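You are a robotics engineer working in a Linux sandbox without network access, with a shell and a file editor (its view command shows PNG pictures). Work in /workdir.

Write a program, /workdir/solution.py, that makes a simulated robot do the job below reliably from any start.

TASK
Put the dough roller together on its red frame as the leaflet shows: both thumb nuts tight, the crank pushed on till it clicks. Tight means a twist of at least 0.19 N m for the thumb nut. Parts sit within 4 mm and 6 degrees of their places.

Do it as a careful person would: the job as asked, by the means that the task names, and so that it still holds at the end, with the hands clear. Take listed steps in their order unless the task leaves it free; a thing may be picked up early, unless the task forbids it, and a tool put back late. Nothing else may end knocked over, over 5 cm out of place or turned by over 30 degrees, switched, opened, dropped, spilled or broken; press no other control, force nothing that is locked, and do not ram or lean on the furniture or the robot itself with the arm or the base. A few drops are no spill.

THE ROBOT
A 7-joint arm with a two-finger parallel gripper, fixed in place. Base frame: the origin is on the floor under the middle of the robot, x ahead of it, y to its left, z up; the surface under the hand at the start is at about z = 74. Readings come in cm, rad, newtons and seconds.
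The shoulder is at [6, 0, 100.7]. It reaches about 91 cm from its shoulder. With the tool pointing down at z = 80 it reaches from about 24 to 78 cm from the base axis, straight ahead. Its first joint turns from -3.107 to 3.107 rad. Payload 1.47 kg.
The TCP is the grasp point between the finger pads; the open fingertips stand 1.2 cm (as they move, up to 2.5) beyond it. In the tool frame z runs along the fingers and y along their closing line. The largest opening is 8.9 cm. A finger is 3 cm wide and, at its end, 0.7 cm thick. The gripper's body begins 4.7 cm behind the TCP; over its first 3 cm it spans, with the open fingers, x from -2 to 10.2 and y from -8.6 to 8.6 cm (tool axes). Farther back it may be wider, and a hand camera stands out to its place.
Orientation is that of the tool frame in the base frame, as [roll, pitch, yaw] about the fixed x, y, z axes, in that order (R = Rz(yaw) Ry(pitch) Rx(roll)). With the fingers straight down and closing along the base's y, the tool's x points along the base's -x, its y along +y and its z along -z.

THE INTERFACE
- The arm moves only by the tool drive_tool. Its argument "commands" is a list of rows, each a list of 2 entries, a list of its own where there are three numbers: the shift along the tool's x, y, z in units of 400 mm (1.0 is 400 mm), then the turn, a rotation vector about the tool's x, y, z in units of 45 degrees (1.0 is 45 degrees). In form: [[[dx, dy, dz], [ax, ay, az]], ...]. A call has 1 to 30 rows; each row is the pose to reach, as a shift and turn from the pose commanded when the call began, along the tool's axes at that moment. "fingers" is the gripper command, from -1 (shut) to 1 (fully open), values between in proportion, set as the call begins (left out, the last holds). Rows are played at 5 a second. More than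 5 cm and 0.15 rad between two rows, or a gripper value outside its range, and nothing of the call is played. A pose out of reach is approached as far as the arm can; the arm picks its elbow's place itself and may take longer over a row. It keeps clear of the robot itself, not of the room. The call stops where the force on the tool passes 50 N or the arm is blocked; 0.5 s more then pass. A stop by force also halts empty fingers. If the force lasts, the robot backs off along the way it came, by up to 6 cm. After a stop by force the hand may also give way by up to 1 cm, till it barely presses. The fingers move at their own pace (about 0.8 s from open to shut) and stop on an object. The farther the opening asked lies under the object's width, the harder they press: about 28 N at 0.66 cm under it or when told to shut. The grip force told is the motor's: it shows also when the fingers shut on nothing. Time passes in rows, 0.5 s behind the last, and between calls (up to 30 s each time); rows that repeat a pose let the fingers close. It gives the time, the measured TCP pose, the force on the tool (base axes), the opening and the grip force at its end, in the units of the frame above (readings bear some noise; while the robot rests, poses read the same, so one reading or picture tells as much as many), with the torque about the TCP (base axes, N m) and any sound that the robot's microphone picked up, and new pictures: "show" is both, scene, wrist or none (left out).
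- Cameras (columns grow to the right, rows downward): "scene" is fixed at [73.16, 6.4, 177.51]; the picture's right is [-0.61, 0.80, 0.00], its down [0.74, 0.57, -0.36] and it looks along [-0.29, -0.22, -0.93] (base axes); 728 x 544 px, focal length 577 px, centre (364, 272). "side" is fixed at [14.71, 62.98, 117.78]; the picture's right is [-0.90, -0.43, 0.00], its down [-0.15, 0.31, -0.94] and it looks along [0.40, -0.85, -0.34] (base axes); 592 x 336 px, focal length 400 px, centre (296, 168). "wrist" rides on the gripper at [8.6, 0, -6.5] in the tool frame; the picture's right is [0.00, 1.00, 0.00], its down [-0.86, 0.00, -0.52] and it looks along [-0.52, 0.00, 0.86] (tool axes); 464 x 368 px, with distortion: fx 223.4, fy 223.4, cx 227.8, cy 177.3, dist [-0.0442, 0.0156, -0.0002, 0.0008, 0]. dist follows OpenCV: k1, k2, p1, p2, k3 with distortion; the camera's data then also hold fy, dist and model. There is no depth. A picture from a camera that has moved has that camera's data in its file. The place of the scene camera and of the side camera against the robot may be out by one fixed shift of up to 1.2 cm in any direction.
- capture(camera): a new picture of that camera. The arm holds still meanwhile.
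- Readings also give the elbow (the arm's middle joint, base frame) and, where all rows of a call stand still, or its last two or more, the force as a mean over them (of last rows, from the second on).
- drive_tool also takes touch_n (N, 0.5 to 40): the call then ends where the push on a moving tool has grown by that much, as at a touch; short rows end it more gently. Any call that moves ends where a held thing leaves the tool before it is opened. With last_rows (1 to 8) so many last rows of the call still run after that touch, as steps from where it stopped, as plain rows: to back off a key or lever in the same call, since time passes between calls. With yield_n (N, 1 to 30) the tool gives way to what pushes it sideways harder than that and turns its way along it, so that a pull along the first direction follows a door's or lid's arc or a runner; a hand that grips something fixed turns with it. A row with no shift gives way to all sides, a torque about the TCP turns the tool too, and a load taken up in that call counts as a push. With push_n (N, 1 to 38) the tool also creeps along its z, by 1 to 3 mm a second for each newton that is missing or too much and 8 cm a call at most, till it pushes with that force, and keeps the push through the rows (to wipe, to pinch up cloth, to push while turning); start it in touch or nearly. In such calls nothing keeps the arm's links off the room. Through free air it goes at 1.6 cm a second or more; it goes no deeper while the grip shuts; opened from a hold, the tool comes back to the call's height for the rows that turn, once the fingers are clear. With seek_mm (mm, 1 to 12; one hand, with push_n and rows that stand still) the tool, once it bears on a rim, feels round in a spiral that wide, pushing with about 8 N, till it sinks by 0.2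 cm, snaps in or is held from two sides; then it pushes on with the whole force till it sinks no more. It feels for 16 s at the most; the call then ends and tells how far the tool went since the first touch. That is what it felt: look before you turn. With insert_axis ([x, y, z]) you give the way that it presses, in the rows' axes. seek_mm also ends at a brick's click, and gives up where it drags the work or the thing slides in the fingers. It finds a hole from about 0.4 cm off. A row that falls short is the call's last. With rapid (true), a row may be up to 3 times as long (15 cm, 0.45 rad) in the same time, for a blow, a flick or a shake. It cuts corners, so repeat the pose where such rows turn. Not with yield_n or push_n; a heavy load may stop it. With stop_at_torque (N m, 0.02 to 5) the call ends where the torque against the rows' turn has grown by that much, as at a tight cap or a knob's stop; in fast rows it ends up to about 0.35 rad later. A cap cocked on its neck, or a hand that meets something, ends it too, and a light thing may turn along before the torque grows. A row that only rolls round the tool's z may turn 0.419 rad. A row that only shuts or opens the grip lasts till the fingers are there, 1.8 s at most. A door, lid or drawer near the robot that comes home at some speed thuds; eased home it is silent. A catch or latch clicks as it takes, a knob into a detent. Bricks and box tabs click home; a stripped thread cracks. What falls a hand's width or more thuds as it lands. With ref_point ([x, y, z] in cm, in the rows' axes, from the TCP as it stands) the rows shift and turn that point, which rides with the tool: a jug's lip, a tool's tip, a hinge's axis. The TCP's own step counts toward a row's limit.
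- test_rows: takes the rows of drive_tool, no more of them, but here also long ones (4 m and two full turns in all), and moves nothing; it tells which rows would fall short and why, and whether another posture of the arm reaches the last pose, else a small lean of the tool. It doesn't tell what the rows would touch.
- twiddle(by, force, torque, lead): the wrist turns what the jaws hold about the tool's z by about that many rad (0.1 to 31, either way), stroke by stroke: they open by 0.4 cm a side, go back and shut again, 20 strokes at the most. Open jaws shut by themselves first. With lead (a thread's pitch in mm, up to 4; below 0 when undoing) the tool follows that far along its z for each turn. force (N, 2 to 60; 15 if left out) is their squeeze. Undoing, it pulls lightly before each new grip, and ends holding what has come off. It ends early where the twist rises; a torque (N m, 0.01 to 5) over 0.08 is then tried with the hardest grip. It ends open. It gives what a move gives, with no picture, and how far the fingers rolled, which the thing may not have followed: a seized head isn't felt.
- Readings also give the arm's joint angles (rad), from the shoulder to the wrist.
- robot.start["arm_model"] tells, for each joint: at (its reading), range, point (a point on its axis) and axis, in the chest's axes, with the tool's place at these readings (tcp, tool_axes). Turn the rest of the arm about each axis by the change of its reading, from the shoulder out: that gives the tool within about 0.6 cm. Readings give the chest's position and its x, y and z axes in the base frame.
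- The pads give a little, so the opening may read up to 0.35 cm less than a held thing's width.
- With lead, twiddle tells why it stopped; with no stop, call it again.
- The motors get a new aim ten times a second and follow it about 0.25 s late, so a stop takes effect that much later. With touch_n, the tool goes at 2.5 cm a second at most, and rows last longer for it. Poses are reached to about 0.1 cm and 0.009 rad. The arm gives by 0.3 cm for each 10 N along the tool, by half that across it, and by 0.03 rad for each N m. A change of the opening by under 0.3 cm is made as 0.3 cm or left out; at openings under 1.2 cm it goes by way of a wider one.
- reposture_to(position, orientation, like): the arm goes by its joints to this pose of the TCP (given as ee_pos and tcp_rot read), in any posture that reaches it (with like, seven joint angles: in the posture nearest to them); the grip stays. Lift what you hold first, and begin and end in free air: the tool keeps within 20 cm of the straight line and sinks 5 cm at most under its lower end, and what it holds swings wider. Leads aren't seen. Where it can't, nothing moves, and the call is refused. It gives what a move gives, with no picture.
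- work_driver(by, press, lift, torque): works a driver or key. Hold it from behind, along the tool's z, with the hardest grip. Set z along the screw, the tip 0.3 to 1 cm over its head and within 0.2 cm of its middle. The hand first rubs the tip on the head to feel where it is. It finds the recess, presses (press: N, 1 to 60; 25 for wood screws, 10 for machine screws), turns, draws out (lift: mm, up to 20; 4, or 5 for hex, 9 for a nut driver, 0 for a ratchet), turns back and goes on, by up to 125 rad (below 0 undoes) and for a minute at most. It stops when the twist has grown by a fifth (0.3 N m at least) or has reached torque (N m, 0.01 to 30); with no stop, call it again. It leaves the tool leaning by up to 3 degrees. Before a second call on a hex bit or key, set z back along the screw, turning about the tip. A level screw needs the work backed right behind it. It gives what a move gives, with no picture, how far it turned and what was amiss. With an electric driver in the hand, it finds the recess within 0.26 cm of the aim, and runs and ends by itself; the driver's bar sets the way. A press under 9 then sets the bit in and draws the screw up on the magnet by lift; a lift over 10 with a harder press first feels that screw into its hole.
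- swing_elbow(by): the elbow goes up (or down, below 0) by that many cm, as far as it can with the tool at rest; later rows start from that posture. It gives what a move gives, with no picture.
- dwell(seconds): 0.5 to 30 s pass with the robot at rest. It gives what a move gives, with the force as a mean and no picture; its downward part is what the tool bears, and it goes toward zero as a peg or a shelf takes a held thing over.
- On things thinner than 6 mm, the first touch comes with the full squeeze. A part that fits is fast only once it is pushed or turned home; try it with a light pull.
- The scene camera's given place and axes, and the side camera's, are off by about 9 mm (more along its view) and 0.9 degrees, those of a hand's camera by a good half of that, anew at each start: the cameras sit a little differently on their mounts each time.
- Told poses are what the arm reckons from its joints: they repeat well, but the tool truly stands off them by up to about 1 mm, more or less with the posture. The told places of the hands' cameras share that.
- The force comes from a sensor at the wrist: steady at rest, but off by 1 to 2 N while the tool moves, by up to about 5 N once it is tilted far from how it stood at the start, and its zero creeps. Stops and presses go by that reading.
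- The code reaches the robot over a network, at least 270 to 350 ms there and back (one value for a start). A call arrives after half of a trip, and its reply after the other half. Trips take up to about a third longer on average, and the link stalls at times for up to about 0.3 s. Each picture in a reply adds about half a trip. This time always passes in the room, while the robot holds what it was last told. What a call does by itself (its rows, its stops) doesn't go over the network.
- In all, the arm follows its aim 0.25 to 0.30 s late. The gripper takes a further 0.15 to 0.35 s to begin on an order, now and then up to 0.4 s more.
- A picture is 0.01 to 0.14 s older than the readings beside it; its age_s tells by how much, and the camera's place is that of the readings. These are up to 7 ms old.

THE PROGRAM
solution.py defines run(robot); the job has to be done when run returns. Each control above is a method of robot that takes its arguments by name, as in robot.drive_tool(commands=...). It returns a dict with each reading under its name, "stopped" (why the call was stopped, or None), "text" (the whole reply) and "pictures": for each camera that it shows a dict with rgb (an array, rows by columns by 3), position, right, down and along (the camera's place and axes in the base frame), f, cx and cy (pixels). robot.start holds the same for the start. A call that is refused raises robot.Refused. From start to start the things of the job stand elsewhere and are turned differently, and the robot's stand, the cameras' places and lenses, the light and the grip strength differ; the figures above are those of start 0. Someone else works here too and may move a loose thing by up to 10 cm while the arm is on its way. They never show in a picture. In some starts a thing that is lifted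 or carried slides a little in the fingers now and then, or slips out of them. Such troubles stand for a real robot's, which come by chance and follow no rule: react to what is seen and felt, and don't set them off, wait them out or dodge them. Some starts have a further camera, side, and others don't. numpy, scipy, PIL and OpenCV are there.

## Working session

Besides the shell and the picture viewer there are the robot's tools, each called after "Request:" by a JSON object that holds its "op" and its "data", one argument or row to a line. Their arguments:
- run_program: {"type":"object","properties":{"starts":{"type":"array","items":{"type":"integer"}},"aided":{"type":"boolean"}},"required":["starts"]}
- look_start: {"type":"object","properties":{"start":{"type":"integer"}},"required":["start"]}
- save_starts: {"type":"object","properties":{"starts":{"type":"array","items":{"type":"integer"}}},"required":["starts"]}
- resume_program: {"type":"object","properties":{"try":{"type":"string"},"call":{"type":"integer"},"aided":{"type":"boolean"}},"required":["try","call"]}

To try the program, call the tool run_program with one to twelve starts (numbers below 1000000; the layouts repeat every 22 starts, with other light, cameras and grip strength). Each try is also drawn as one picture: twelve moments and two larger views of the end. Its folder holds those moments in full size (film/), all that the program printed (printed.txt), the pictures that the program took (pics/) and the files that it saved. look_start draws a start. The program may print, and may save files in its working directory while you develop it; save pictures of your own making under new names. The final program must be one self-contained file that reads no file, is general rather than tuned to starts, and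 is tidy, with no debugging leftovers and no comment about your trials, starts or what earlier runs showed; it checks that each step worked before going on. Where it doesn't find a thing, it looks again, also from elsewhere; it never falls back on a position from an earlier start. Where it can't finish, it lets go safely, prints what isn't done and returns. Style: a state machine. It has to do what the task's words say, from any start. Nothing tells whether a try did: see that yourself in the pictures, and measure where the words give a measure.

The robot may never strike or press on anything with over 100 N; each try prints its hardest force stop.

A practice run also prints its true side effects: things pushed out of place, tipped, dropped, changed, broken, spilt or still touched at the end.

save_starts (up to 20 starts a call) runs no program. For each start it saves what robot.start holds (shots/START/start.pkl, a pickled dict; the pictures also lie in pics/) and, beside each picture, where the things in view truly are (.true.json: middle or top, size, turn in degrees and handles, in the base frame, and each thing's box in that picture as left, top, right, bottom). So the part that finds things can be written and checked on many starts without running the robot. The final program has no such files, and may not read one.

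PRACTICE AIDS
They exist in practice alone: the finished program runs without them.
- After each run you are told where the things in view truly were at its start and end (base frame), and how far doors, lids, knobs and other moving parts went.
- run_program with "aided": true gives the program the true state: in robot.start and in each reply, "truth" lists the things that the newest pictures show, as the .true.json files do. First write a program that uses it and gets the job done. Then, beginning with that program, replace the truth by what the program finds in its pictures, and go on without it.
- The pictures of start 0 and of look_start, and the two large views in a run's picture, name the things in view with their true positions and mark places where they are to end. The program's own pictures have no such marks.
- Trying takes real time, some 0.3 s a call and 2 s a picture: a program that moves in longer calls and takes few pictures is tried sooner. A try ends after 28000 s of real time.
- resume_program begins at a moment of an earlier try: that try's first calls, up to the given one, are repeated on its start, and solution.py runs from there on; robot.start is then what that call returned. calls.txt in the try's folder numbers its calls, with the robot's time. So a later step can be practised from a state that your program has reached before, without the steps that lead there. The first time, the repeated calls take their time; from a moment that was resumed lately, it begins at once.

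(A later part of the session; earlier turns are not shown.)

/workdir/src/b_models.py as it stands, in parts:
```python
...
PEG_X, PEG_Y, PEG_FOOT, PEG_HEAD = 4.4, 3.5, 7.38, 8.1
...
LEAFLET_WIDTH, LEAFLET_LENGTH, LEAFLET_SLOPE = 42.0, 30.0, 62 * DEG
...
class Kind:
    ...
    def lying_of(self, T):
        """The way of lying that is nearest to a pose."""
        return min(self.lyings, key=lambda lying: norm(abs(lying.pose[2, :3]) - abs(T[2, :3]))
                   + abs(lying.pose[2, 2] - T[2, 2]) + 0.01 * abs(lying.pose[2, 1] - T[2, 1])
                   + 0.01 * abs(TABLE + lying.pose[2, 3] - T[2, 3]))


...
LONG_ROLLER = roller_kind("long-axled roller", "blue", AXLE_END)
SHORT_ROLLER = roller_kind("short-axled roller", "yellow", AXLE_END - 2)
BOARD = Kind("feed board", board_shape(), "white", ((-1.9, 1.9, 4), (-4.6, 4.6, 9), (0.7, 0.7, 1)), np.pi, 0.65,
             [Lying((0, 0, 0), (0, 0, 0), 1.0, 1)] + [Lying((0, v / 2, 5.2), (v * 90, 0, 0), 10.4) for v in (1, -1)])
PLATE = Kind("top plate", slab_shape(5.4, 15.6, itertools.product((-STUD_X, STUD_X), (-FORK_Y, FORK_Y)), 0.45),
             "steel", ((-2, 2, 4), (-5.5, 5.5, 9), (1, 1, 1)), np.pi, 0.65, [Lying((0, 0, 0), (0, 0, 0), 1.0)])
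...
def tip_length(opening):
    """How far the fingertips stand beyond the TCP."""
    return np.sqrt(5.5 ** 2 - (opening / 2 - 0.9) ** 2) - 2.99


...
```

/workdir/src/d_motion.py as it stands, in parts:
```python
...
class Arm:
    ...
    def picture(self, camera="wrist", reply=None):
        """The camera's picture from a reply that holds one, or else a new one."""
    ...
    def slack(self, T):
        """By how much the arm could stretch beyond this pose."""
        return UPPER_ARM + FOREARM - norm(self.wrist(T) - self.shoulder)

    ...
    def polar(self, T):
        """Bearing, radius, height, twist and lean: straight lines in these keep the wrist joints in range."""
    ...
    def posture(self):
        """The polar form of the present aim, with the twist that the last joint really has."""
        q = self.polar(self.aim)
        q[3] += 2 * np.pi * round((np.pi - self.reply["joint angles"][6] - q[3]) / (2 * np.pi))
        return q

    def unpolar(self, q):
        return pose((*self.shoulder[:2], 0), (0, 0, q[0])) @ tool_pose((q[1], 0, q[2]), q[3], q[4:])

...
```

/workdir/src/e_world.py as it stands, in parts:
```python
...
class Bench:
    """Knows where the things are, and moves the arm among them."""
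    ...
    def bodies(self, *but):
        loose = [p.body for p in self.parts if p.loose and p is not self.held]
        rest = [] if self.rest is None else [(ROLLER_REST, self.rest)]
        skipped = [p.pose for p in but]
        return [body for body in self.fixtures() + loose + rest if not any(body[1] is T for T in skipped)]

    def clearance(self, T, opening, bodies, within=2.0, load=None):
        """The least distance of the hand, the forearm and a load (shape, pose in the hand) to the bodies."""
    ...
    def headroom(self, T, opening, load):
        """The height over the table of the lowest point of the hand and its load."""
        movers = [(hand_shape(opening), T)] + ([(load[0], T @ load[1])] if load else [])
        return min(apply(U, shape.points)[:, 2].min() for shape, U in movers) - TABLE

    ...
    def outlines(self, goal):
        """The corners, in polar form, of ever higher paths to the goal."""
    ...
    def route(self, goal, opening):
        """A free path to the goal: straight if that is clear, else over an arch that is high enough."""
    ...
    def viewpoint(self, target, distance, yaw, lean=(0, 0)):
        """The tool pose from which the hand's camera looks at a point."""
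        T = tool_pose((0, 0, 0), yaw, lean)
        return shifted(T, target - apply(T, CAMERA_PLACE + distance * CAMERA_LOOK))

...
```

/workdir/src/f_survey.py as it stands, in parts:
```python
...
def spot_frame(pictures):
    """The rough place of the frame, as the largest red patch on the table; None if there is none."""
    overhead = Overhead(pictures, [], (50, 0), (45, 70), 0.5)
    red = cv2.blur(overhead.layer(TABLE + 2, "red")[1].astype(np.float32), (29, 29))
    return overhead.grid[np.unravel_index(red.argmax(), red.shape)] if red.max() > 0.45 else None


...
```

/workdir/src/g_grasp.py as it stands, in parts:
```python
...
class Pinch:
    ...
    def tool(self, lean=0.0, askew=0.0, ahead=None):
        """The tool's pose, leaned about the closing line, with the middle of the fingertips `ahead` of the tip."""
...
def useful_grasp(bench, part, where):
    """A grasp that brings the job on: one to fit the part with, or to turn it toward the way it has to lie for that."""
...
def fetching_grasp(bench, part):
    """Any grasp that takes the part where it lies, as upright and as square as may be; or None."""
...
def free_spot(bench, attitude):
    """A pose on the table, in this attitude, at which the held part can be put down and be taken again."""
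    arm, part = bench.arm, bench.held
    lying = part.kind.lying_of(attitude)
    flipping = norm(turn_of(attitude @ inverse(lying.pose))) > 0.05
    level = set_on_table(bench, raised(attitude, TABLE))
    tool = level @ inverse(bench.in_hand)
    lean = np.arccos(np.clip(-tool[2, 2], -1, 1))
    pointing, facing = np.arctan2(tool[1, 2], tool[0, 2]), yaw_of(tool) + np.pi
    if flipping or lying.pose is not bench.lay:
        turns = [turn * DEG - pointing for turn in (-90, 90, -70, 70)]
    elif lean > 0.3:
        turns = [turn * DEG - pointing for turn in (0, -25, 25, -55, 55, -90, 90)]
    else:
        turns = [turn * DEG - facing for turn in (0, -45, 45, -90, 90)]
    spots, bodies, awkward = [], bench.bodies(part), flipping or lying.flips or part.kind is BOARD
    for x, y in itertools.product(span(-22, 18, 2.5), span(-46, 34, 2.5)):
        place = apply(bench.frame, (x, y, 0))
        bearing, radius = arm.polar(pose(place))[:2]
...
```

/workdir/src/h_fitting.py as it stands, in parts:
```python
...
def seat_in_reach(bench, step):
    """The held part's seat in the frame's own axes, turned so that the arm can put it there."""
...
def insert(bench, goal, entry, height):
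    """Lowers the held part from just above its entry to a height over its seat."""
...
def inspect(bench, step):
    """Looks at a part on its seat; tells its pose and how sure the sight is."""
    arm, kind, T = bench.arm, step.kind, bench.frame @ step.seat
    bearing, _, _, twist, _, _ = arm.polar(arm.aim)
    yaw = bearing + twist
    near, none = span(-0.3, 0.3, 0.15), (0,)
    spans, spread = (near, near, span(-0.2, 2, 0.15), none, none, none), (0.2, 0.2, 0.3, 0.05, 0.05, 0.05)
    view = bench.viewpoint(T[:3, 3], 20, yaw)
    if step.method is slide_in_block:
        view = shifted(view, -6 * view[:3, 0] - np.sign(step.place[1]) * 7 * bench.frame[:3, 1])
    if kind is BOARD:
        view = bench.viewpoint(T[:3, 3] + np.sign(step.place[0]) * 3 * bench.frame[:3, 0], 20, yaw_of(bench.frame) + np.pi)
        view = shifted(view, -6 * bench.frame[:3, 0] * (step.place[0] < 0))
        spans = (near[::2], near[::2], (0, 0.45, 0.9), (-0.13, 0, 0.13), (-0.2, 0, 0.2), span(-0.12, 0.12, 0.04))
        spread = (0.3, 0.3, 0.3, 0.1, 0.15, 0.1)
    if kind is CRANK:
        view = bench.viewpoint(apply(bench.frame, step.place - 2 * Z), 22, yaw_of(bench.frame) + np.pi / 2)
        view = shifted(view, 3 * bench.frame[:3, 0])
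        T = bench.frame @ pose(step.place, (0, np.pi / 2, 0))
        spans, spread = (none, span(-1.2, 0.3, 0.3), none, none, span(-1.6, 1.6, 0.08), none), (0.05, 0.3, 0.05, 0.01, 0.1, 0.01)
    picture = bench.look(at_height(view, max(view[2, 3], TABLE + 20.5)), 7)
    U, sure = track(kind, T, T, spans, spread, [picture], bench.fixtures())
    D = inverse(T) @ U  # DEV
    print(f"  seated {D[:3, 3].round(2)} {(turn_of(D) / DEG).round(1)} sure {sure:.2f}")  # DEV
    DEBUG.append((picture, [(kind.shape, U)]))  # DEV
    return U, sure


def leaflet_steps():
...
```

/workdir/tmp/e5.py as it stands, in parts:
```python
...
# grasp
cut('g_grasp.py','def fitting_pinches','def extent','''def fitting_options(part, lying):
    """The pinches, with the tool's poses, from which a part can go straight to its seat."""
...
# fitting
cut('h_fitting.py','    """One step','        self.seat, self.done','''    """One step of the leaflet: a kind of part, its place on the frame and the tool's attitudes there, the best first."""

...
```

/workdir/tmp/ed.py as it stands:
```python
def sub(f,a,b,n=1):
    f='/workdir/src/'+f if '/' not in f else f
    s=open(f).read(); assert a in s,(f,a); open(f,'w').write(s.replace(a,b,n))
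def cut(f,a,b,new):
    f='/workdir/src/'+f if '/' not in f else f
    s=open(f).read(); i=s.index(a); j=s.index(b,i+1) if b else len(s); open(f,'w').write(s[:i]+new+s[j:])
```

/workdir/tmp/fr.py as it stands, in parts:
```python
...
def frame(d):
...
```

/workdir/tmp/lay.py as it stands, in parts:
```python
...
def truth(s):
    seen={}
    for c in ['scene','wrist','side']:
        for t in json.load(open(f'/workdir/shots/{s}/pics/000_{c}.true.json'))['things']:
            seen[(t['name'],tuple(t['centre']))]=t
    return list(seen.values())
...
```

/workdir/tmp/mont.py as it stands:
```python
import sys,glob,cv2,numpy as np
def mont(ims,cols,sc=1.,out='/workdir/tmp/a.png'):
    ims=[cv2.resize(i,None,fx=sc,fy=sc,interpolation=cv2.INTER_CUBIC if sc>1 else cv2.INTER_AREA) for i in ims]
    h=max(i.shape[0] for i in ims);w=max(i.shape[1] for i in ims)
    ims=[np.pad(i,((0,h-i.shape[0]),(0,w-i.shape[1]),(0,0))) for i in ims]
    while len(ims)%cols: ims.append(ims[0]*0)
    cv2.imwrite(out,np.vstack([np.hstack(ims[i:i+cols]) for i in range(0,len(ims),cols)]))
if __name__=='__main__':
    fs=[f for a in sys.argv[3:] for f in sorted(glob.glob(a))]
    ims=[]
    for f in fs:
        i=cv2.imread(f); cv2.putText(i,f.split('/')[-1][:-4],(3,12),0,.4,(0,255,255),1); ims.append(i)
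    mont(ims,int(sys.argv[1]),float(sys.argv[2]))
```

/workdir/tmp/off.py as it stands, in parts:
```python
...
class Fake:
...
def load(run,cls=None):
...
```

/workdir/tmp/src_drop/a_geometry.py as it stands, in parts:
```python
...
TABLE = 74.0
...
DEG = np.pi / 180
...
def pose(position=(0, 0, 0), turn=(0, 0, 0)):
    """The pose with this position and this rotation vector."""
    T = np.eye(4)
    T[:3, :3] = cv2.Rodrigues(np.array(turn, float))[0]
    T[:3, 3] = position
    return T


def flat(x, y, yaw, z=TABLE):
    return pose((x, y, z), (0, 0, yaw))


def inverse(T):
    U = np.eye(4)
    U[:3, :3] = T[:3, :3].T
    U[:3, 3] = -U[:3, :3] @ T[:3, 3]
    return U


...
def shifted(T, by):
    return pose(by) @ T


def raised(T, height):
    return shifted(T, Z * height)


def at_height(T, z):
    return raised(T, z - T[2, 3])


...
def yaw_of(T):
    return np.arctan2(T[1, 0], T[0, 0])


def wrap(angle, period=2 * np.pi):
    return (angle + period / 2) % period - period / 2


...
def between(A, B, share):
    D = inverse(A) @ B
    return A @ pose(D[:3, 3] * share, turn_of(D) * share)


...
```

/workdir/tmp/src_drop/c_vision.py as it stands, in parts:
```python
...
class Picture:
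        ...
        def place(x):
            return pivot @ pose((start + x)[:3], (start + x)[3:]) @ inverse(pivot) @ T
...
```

```bash
cd /workdir/tmp; python3 - <<'E'
from ed import *
sub('h_fitting.py','''        view = bench.viewpoint(T[:3, 3] + np.sign(step.place[0]) * 3 * bench.frame[:3, 0], 20, yaw_of(bench.frame) + np.pi)
        view = shifted(view, -6 * bench.frame[:3, 0] * (step.place[0] < 0))
''','''        view = bench.viewpoint(T[:3, 3] - 8 * bench.frame[:3, 0], 20, yaw_of(bench.frame) + np.pi)
''')
E
cat > t17.py <<'E'
from off import *
from kin import Kin
def setup(s):
    st=pickle.load(open(f'/workdir/shots/{s}/start.pkl','rb')); b=Bench(Fake(st)); arm=b.arm
    c=spot_frame([arm.picture('scene'),arm.picture('wrist')]); b.frame=flat(*c,45*DEG if s==16 else 0)
    T=truth(s); used=set()
    lf=[t for t in T if t['name']=='leaflet']
    b.leaflet=b.frame@flat(24,0,0,0)@pose(turn=(0,-LEAFLET_SLOPE,0))
    for p in b.parts:
        for t in T:
            if t['name']==p.kind.name and tuple(t['centre']) not in used:
                used.add(tuple(t['centre'])); off=90 if p.kind in (BOARD,PLATE,LONG_ROLLER,SHORT_ROLLER) else 0
                p.pose=flat(*t['centre'][:2],(t['yaw']-off)*DEG)@p.kind.lyings[0].pose; break
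    r=[p.pose for p in b.parts[:2] if p.loose]
    if len(r)==2: b.rest=at_height(between(*r,.5),TABLE)
    return b,st
def pol(b,T): return (b.arm.polar(T)*[1/DEG,1,1,1/DEG,1/DEG,1/DEG]).round().astype(int)[[1,3,4,5]].tolist()
def goto(b,T):
    path=b.route(T,b.arm.opening); b.arm.aim=b.arm.at=T; b.arm.reply['joint angles'][6]=np.pi-b.arm.polar(T)[3]; return len(path)
def fitall(b,steps):
    for st in steps:
        p=next(p for p in b.parts if p.kind is st.kind and not p.fitted); p.pose=b.frame@pose(st.place); p.fitted=True
if __name__=='__main__':
  for s in range(22):
    b,st=setup(s); arm=b.arm; steps=leaflet_steps(); fitall(b,steps[:8])
    for step in steps[8:10]:
        ps=[p for p in b.parts if p.kind is BOARD and p.loose]
        if not ps: print(s,'unseen'); continue
        part=min(ps,key=lambda p:arm.polar(p.pose)[1]); part.bound_for=step.place; out=[]; t=time.time()
        try:
          for _ in range(4):
            g=useful_grasp(b,part,part.pose) or fetching_grasp(b,part)
            if g is None: out.append('NONE'); break
            T=part.pose@g.tool; arm.opening=g.opening; goto(b,raised(T,6)); out.append(pol(b,T))
            b.held,b.in_hand,arm.holding,arm.opening=part,inverse(g.tool),g.width,g.width; b.lay=BOARD.lying_of(part.pose).pose; arm.aim=raised(T,4)
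            if g.attitude is None:
                seat=seat_in_reach(b,step); o=np.sign(step.place[0]); rim=pose((step.place[0],-PEG_Y-.68,PEG_FOOT)); h=rim@pose(turn=(7*DEG,0,0))@inverse(rim)@seat
                G=b.frame@h@inverse(b.in_hand)
                out+=['fit',goto(b,b.frame@shifted(h,(3*o,0,7))@inverse(b.in_hand)),pol(b,G),round(arm.slack(G),1),round(b.clearance(G,1.8,b.bodies()),2),round(b.headroom(G,1.8,None),1),(inverse(b.frame)@G@pose((0,0,tip_length(1))))[:3,3].round(2).tolist(),seat[2,2]]
                part.pose=b.frame@seat; part.fitted=True; b.held=None; arm.aim=raised(shifted(G,-2.5*G[:3,2]),9)
                out.append(goto(b,at_height(b.viewpoint(part.pose[:3,3]-8*b.frame[:3,0],20,yaw_of(b.frame)+np.pi),TABLE+20.5))); break
            spot=free_spot(b,g.attitude); U=raised(spot,3)@inverse(b.in_hand); out+=[goto(b,U),pol(b,U),'|']
            part.pose=at_height(spot,TABLE+BOARD.lying_of(spot).pose[2,3]); b.held=None; arm.aim=raised(U,2)
        except Setback as e: out.append(str(e)); b.held=None; part.fitted=True
        print(s,*out,f'{time.time()-t:.1f}s')
E
python3 t17.py 2>&1 | sed 's/, /,/g'
```

```text
0 [65,175,0,0] 17 [63,45,0,0] | [66,223,-10,-9] 18 [66,252,24,72] | [65,160,14,-5] fit 27 [44,201,33,-77] 28.4 0.22 3.5 [-5.3,4.02,8.89] 1.0 16 4.0s
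0 [66,219,26,21] 28 [59,92,-2,56] | [60,180,15,0] fit 24 [55,199,30,-78] 18.6 0.03 3.6 [5.7,4.41,8.94] 1.0 16 1.4s
1 [60,137,25,-23] 27 [54,288,17,-53] | [56,19,-14,-5] fit 47 [47,209,42,-72] 29.2 0.22 3.5 [-5.3,4.02,8.89] 1.0 16 1.5s
1 [76,164,33,-9] 25 [55,92,-2,56] | [55,180,15,0] fit 25 [58,205,38,-74] 19.0 0.03 3.6 [5.7,4.41,8.94] 1.0 16 0.9s
2 [34,45,3,3] 43 [50,272,-4,86] | [48,180,15,0] fit 25 [44,184,9,-83] 21.6 0.22 3.5 [-5.3,4.02,8.89] 1.0 16 1.0s
2 [64,260,6,33] 22 [55,288,17,-53] | [55,20,-14,-5] fit 37 [55,186,11,-83] 13.1 0.03 3.6 [5.7,4.41,8.94] 1.0 16 1.2s
3 [67,214,0,0] 17 [55,315,0,0] | [58,318,-25,23] 38 [55,92,-2,56] | [54,180,15,0] fit 21 [46,213,48,-68] 32.2 0.22 3.5 [-5.3,4.02,8.89] 1.0 16 2.1s
3 [69,131,22,-26] 30 [53,93,-2,56] | [54,180,15,0] fit 25 [56,209,43,-72] 21.9 0.03 3.6 [5.7,4.41,8.94] 1.0 16 1.3s
4 [63,52,-16,-20] 41 [55,288,19,-61] | [57,19,-14,-5] fit 44 [50,191,18,-81] 19.3 0.22 3.5 [-5.3,4.02,8.89] 1.0 16 1.5s
4 [75,120,10,-17] 12 [59,181,20,0] | [59,171,-24,4] 26 [55,272,-3,66] | [56,180,15,0] fit 24 [61,191,18,-81] 9.9 0.03 3.6 [5.7,4.41,8.94] 1.0 16 2.4s
5 [68,222,0,0] 25 [49,315,0,0] | [52,318,-25,23] 38 [54,93,-2,56] | [53,180,15,0] fit 23 [50,202,33,-76] 24.4 0.22 3.5 [-5.3,4.02,8.89] 1.0 16 3.5s
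5 [69,108,8,-25] 28 [56,92,-3,64] | [56,180,15,0] fit 25 [60,200,30,-77] 14.4 0.03 3.6 [5.7,4.41,8.94] 1.0 16 1.7s
6 [63,203,-13,-6] no free way 0.5s
6 [65,175,0,0] 20 [62,315,0,0] | [59,132,23,-25] 27 [59,288,17,-53] | [59,20,-14,-5] fit 37 [57,185,10,-83] 10.9 0.03 3.6 [5.7,4.41,8.94] 1.0 16 2.3s
7 [33,324,-27,20] no free way 1.8s
7 [67,91,1,-34] 17 [65,92,-2,56] | [66,180,15,0] fit 20 [55,183,7,-83] 11.7 0.03 3.6 [5.7,4.41,8.94] 1.0 16 1.5s
8 [60,102,7,-33] 19 [67,92,-2,56] | [65,180,15,0] fit 25 [46,202,33,-76] 27.7 0.22 3.5 [-5.3,4.02,8.89] 1.0 16 1.6s
8 [66,117,-6,12] 35 [54,272,-3,76] | [54,180,15,0] fit 25 [56,200,30,-78] 17.9 0.03 3.6 [5.7,4.41,8.94] 1.0 16 1.3s
9 [39,328,-29,18] 50 [53,93,-2,56] | [52,180,15,0] fit 24 [49,195,24,-80] 22.6 0.22 3.5 [-5.3,4.02,8.89] 1.0 16 2.4s
9 [68,131,0,0] 33 [54,315,0,0] | [57,318,-25,23] 38 [54,93,-2,56] | [54,180,15,0] fit 25 [60,194,23,-80] 12.9 0.03 3.6 [5.7,4.41,8.94] 1.0 16 2.6s
10 [64,180,-14,0] 26 [54,272,-3,76] | [53,180,15,0] fit 25 [44,194,23,-80] 25.7 0.22 3.5 [-5.3,4.02,8.89] 1.0 16 0.8s
10 [61,91,1,-42] 26 [53,93,-2,48] | [54,180,15,0] fit 24 [55,193,22,-80] 16.4 0.03 3.6 [5.7,4.41,8.94] 1.0 16 1.6s
11 [65,193,0,0] 25 [54,315,0,0] | [57,318,-25,23] 38 [54,93,-2,56] | [52,180,15,0] fit 25 [44,201,33,-77] 28.8 0.22 3.5 [-5.3,4.02,8.89] 1.0 16 2.6s
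11 [65,244,15,30] 29 [53,93,-2,56] | [54,180,15,0] fit 24 [55,199,30,-78] 19.0 0.03 3.6 [5.7,4.41,8.94] 1.0 16 1.1s
12 [63,250,12,32] 27 [64,92,-2,56] | [62,180,15,0] fit 26 [43,183,7,-83] 22.3 0.22 3.5 [-5.3,4.02,8.89] 1.0 16 1.3s
12 [67,121,17,-29] 21 [55,92,-2,56] | [55,180,15,0] fit 23 [54,185,10,-83] 14.0 0.03 3.6 [5.7,4.41,8.94] 1.0 16 1.0s
13 [61,344,13,-4] 25 [64,272,-3,76] | [62,180,15,0] fit 25 [44,183,7,-83] 21.3 0.22 3.5 [-5.3,4.02,8.89] 1.0 16 1.5s
13 [72,258,7,33] no free way 0.7s
14 [65,148,-12,8] 29 [65,272,-3,76] | [63,180,15,0] fit 26 [43,201,32,-77] 29.0 0.22 3.5 [-5.3,4.02,8.89] 1.0 16 2.0s
14 [67,104,8,-33] 23 [54,93,-2,56] | [55,180,15,0] fit 24 [54,199,29,-78] 19.3 0.03 3.6 [5.7,4.41,8.94] 1.0 16 1.6s
15 [43,179,-24,1] 25 [53,273,-3,66] | [52,180,15,0] fit 24 [44,184,8,-83] 21.6 0.22 3.5 [-5.3,4.02,8.89] 1.0 16 0.9s
15 [67,97,4,-34] 31 [55,288,17,-53] | [55,20,-14,-5] fit 37 [55,185,10,-83] 13.2 0.03 3.6 [5.7,4.41,8.94] 1.0 16 1.2s
16 [71,162,4,-1] 34 [54,315,-3,3] | [56,309,-21,27] 36 [54,93,-2,56] | [52,180,15,0] fit 23 [55,191,19,-81] 16.0 0.22 3.5 [-5.3,4.02,8.89] 1.0 16 2.8s
16 [68,195,25,7] 26 [54,92,-3,64] | [55,180,15,0] fit 25 [66,191,19,-81] 6.3 0.03 3.6 [5.7,4.41,8.94] 1.0 16 0.9s
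17 [65,196,0,0] 31 [46,315,0,0] | [49,319,-25,23] 38 [55,92,-2,56] | [54,180,15,0] fit 23 [48,214,49,-67] 31.0 0.22 3.5 [-5.3,4.02,8.89] 1.0 16 4.0s
17 [69,158,0,0] 34 [51,315,0,0] | [54,318,-25,23] 38 [53,93,-3,56] | [54,180,15,0] fit 27 [58,210,44,-71] 20.7 0.03 3.6 [5.7,4.41,8.94] 1.0 16 3.1s
18 [68,139,-3,3] 36 [57,272,-3,86] | [55,180,15,0] fit 24 [45,200,31,-77] 27.5 0.22 3.5 [-5.3,4.02,8.89] 1.0 16 2.0s
18 [79,132,23,-25] 24 [54,93,-2,56] | [55,180,15,0] fit 25 [56,198,28,-78] 17.8 0.03 3.6 [5.7,4.41,8.94] 1.0 16 0.9s
19 [70,170,0,0] 30 [55,315,0,0] | [58,318,-25,23] 38 [55,92,-2,56] | [53,180,15,0] fit 25 [50,204,36,-75] 24.7 0.22 3.5 [-5.3,4.02,8.89] 1.0 16 2.7s
19 NONE 0.1s
20 [60,99,5,-34] 17 [62,92,-2,56] | [60,180,15,0] fit 25 [43,203,35,-75] 30.3 0.22 3.5 [-5.3,4.02,8.89] 1.0 16 1.7s
20 [82,217,32,24] 9 [54,180,40,0] | [58,19,-25,-8] 23 [55,92,-3,64] | [55,180,15,0] fit 25 [54,201,32,-77] 20.5 0.03 3.6 [5.7,4.41,8.94] 1.0 16 1.4s
21 [67,173,0,0] 35 [53,315,0,0] | [56,318,-25,23] 38 [53,93,-3,56] | [51,180,15,0] fit 23 [54,199,30,-78] 19.9 0.22 3.5 [-5.3,4.02,8.89] 1.0 16 2.5s
21 [77,240,16,28] 28 [55,180,32,0] | [59,19,-25,-8] 23 [55,92,-3,64] | [56,180,15,0] fit 24 [65,198,28,-78] 9.8 0.03 3.6 [5.7,4.41,8.94] 1.0 16 2.0s
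```

```bash
cd /workdir/tmp; python3 - <<'E'
from ed import *
sub('g_grasp.py','pointing, facing = np.arctan2(tool[1, 2], tool[0, 2]), yaw_of(tool) + np.pi','pointing, facing = np.arctan2(tool[1, 2], tool[0, 2]), yaw_of(tool)')
sub('g_grasp.py','for turn in (-90, 90, -70, 70)]','for turn in (-90, 90)]')
E
cat > t18.py <<'E'
from t17 import *
for s in range(22):
    b,st=setup(s); arm=b.arm; out=[]
    for step in leaflet_steps():
        ps=[p for p in b.parts if p.kind is step.kind and p.loose]
        if not ps: out.append('unseen '+step.kind.name); continue
        part=min(ps,key=lambda p:arm.polar(p.pose)[1]); part.bound_for=step.place
        g=useful_grasp(b,part,part.pose) or fetching_grasp(b,part)
        if g is None or arm.polar(part.pose)[1]>76: out.append((part.kind.name,part.pose[:2,3].tolist(),round(arm.polar(part.pose)[1],1),round(wrap(yaw_of(part.pose)-arm.polar(part.pose)[0],np.pi)/DEG),g and (pol(b,part.pose@g.tool),round(g.askew/DEG),round(g.opening,1))))
        part.pose=b.frame@pose(step.place); part.fitted=True
    if out: print(s,*out)
E
python3 t18.py | sed 's/np.float64//g'; python3 - <<'E'
import sys; sys.path.insert(0,'/workdir/tmp')
from t17 import *
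for s in (6,7,13):
    b,st=setup(s); print(pol(b,b.arm.aim),b.arm.posture(),b.clearance(b.arm.aim,8.9,b.bodies()))
E
```

```text
1 ('spacer block', [74.3, -34.4], (76.5), 73, ([76, 163, 11, -4], 0, (4.7))) ('feed board', [66.7, -52.6], (80.3), 75, ([76, 164, 33, -9], 0, (6.5))) ('thumb nut', [75.2, -43.5], (81.8), 42, ([82, 177, 28, -1], 0, (4.1)))
2 ('thumb nut', [79.7, -32.3], (80.5), -66, ([80, 174, 24, -3], 0, (4.1)))
3 ('thumb nut', [68.9, -57.3], (85.1), 4, ([84, 184, 40, 3], 0, (4.1)))
4 ('top block', [77.7, -41.6], (82.9), 10, ([82, 190, 28, 5], 0, (3.4)))
8 ('brass bearing block', [75.0, -47.4], (83.7), -45, ([83, 145, 33, -23], 10, (4.0))) ('spacer block', [72.1, -38.2], (76.3), -70, ([76, 200, 11, 4], 0, (4.7)))
9 ('top block', [74.9, -35.4], (77.5), 14, ([77, 194, 16, 4], 0, (3.4))) ('thumb nut', [69.9, -43.5], (77.3), -3, ([77, 177, 16, -1], 0, (4.1)))
10 ('spacer block', [74.8, -39.9], (79.5), 22, ([79, 202, 19, 8], 0, (3.4)))
11 ('thumb nut', [66.7, -55.4], (82.2), 66, ([82, 186, 28, 3], 0, (4.1)))
14 ('brass bearing block', [72.9, -49.5], (83.2), -26, ([83, 153, 32, -16], 0, (3.4))) ('spacer block', [75.4, -41.4], (80.8), 37, ([81, 217, 26, 19], 0, (3.4)))
15 ('spacer block', [79.6, -23.5], (77.3), 13, ([75, 193, 47, 11], 0, (3.4)))
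16 ('top block', [63.6, 51.2], (77.1), 36, ([76, 217, 13, 10], 0, (3.4))) ('thumb nut', [86.7, 26.8], (85.0), 40, ([84, 175, 40, -4], 0, (4.1))) ('crank', [73.0, 37.1], (76.6), 3, ([77, 182, 16, 1], 0, (3.4)))
17 ('brass bearing block', [65.4, -53.1], (79.7), 23, ([80, 203, 22, 9], 0, (3.4)))
18 ('top block', [68.5, -55.9], (83.8), 63, ([83, 153, 36, -18], 0, (4.7))) ('feed board', [75.3, -43.6], (81.9), 44, ([79, 132, 23, -25], 0, (6.5)))
19 ('feed board', [77.8, -46.8], (85.7), -19, None)
20 ('feed board', [74.1, -46.6], (82.5), -34, ([82, 217, 32, 24], -20, (7.6)))
21 ('top block', [82.5, -31.6], (82.8), -67, ([82, 204, 29, 13], 0, (4.7))) ('feed board', [82.4, -7.5], (76.8), -10, ([77, 240, 16, 28], -20, (7.6)))
[34, 338, 0, 0] [  0.388  33.543 112.46    5.896  -0.004   0.003] 2.0
[50, 59, 0, 0] [ -1.032  49.774 105.36    1.033  -0.001   0.001] 2.0
[44, 50, 0, 0] [ -0.868  43.906 109.8     0.868  -0.      0.   ] 2.0
```

```bash
cd /workdir/tmp; cat > t19.py <<'E'
from t17 import *
for s,k in ((6,0),(7,0),(13,1)):
    b,st=setup(s); arm=b.arm; steps=leaflet_steps(); fitall(b,steps[:8])
    part=sorted([p for p in b.parts if p.kind is BOARD],key=lambda p:arm.polar(p.pose)[1])[k]; part.bound_for=steps[8+k].place
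    if k: fitall(b,[steps[8]]) if b.parts[3] is not part else None
    g=useful_grasp(b,part,part.pose); T=part.pose@g.tool; arm.opening=g.opening; goto(b,raised(T,6))
    b.held,b.in_hand,arm.holding,arm.opening=part,inverse(g.tool),g.width,g.width; b.lay=BOARD.lying_of(part.pose).pose; arm.aim=raised(T,4)
    spot=free_spot(b,g.attitude); U=raised(spot,3)@inverse(b.in_hand); load=(BOARD.shape,b.in_hand)
    F=lambda T:(inverse(b.frame)@T)[:3,3].round(1)
    print(s,F(T),pol(b,T),F(U),pol(b,U),[round(b.clearance(V,5,b.bodies(),load=load),2) for V in (arm.aim,U)])
    for knots in list(b.outlines(U))[::4]:
        print([ [round(b.clearance(arm.unpolar(q+(r-q)*t),5,b.bodies(),load=load),1) for t in (0,.25,.5,.75)] for q,r in zip(knots,knots[1:])])
E
python3 t19.py | sed 's/np.float64//g'
```

```text
6 [10.9 -9.3  2.7] [63, 203, -13, -6] [ -0.2 -20.6  12.1] [55, 272, -3, 76] [(1.77), 2.0]
[[(1.8), (1.9), 2.0, 2.0]]
[[(1.8), (0.9), (1.8), (1.8)], [2.0, 2.0, 2.0, 2.0], [2.0, 2.0, 2.0, 2.0]]
[[(1.8), (1.8), 2.0, 2.0], [2.0, 2.0, 2.0, 2.0], [2.0, 2.0, 2.0, 2.0]]
7 [-16.6  -6.8   2.9] [33, 324, -27, 20] [ -3.1 -30.6  12.5] [54, 93, -2, 56] [2.0, (1.15)]
[[2.0, 2.0, (1.6), 2.0]]
[[2.0, 2.0, 2.0, 2.0], [2.0, 2.0, (2.0), 2.0], [(1.2), (1.2), (1.2), (1.2)]]
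[[2.0, 2.0, 2.0, 2.0], [2.0, 2.0, 2.0, 2.0], [(1.2), (1.2), (1.2), (1.2)]]
13 [ 14.2 -35.8   2.9] [72, 258, 7, 33] [ -3.2 -30.6  12.5] [54, 93, -2, 56] [2.0, (1.47)]
[[2.0, 2.0, (1.8), (1.5)]]
[[2.0, 2.0, 2.0, 2.0], [2.0, 2.0, (1.8), (1.5)], [(1.5), (1.5), (1.5), (1.5)]]
[[2.0, 2.0, 2.0, 2.0], [2.0, 2.0, (1.8), (1.5)], [(1.5), (1.5), (1.5), (1.5)]]
```

```bash
cd /workdir; ls; ls src tmp; wc -l src/*.py; cat tmp/build.sh; cat tmp/d3.py; cat tmp/d4.py
```

```text
pics
runs
shots
solution.py
src
start0
tmp
src:
a_geometry.py
b_models.py
c_vision.py
d_motion.py
e_world.py
f_survey.py
g_grasp.py
h_fitting.py
i_job.py

tmp:
a.png
b.png
ba.py
build.sh
c.png
d1.py
d2.py
d3.py
d4.py
d5.py
d6.py
dm.py
e1.py
e2.py
e3.py
e4.py
e5.py
ed.py
fr.pkl
fr.py
fr2.pkl
fr2.py
kin.py
lay.py
lf.py
lg.py
lib0.py
m.jpg
mont.py
off.py
ov.py
pa.py
rec.py
sc0.png
sc12.png
sc18.png
sc6.png
src_drop
st.py
t1.py
t10.py
t11.py
t12.py
t13.py
t14.py
t15.py
t16.py
t17.py
t18.py
t19.py
t2.py
t3.py
t4.py
t5.py
t6.py
t7.py
t8.py
t9.py
w0.png
w12.png
  184 src/a_geometry.py
  240 src/b_models.py
  281 src/c_vision.py
  179 src/d_motion.py
  147 src/e_world.py
  174 src/f_survey.py
  252 src/g_grasp.py
  213 src/h_fitting.py
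  132 src/i_job.py
 1802 total
#!/bin/bash
# usage: build.sh devrun.py
cd /workdir
(for f in src/*.py; do cat $f; echo; echo; done; cat tmp/rec.py $1) > solution.py
python3 -c "import ast;ast.parse(open('solution.py').read())"
VERBOSE=False
def prepare(job): return job.survey
def run(robot):
    import sys
    robot=Recorder(robot); np.set_printoptions(suppress=True)
    out=sys.stdout; sys.stdout=open('out.txt','w',buffering=1)
    try:
        job=Job(robot); job.run(prepare(job))
    except Exception:
        traceback.print_exc(file=sys.stdout); traceback.print_exc(limit=-1,file=out)
    finally:
        sys.stdout=out
        print('done',sum(s.done for s in job.steps),'setbacks',[l.strip()[9:50] for l in open('out.txt') if l.startswith('setback')])
        robot.save(); dump_debug()
VERBOSE=False
def prepare(job): return job.survey
def run(robot):
    import sys
    robot=Recorder(robot); np.set_printoptions(suppress=True)
    out=sys.stdout; sys.stdout=open('out.txt','w',buffering=1)
    try:
        job=Job(robot); job.run(prepare(job))
    except Exception:
        traceback.print_exc(file=sys.stdout); traceback.print_exc(limit=-1,file=out)
    finally:
        sys.stdout=out
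        print('done',sum(s.done for s in job.steps),'setbacks',[l.strip()[9:50] for l in open('out.txt') if l.startswith('setback')])
        robot.save(); dump_debug()
LIMIT=[190,750]
def prepare(job):
    s=job.steps; job.steps=s[8:10]+s[:0]; job.steps=s[:3]+s[8:10]+s[-1:]; job.MOST_SETBACKS=3
    return job.survey
```

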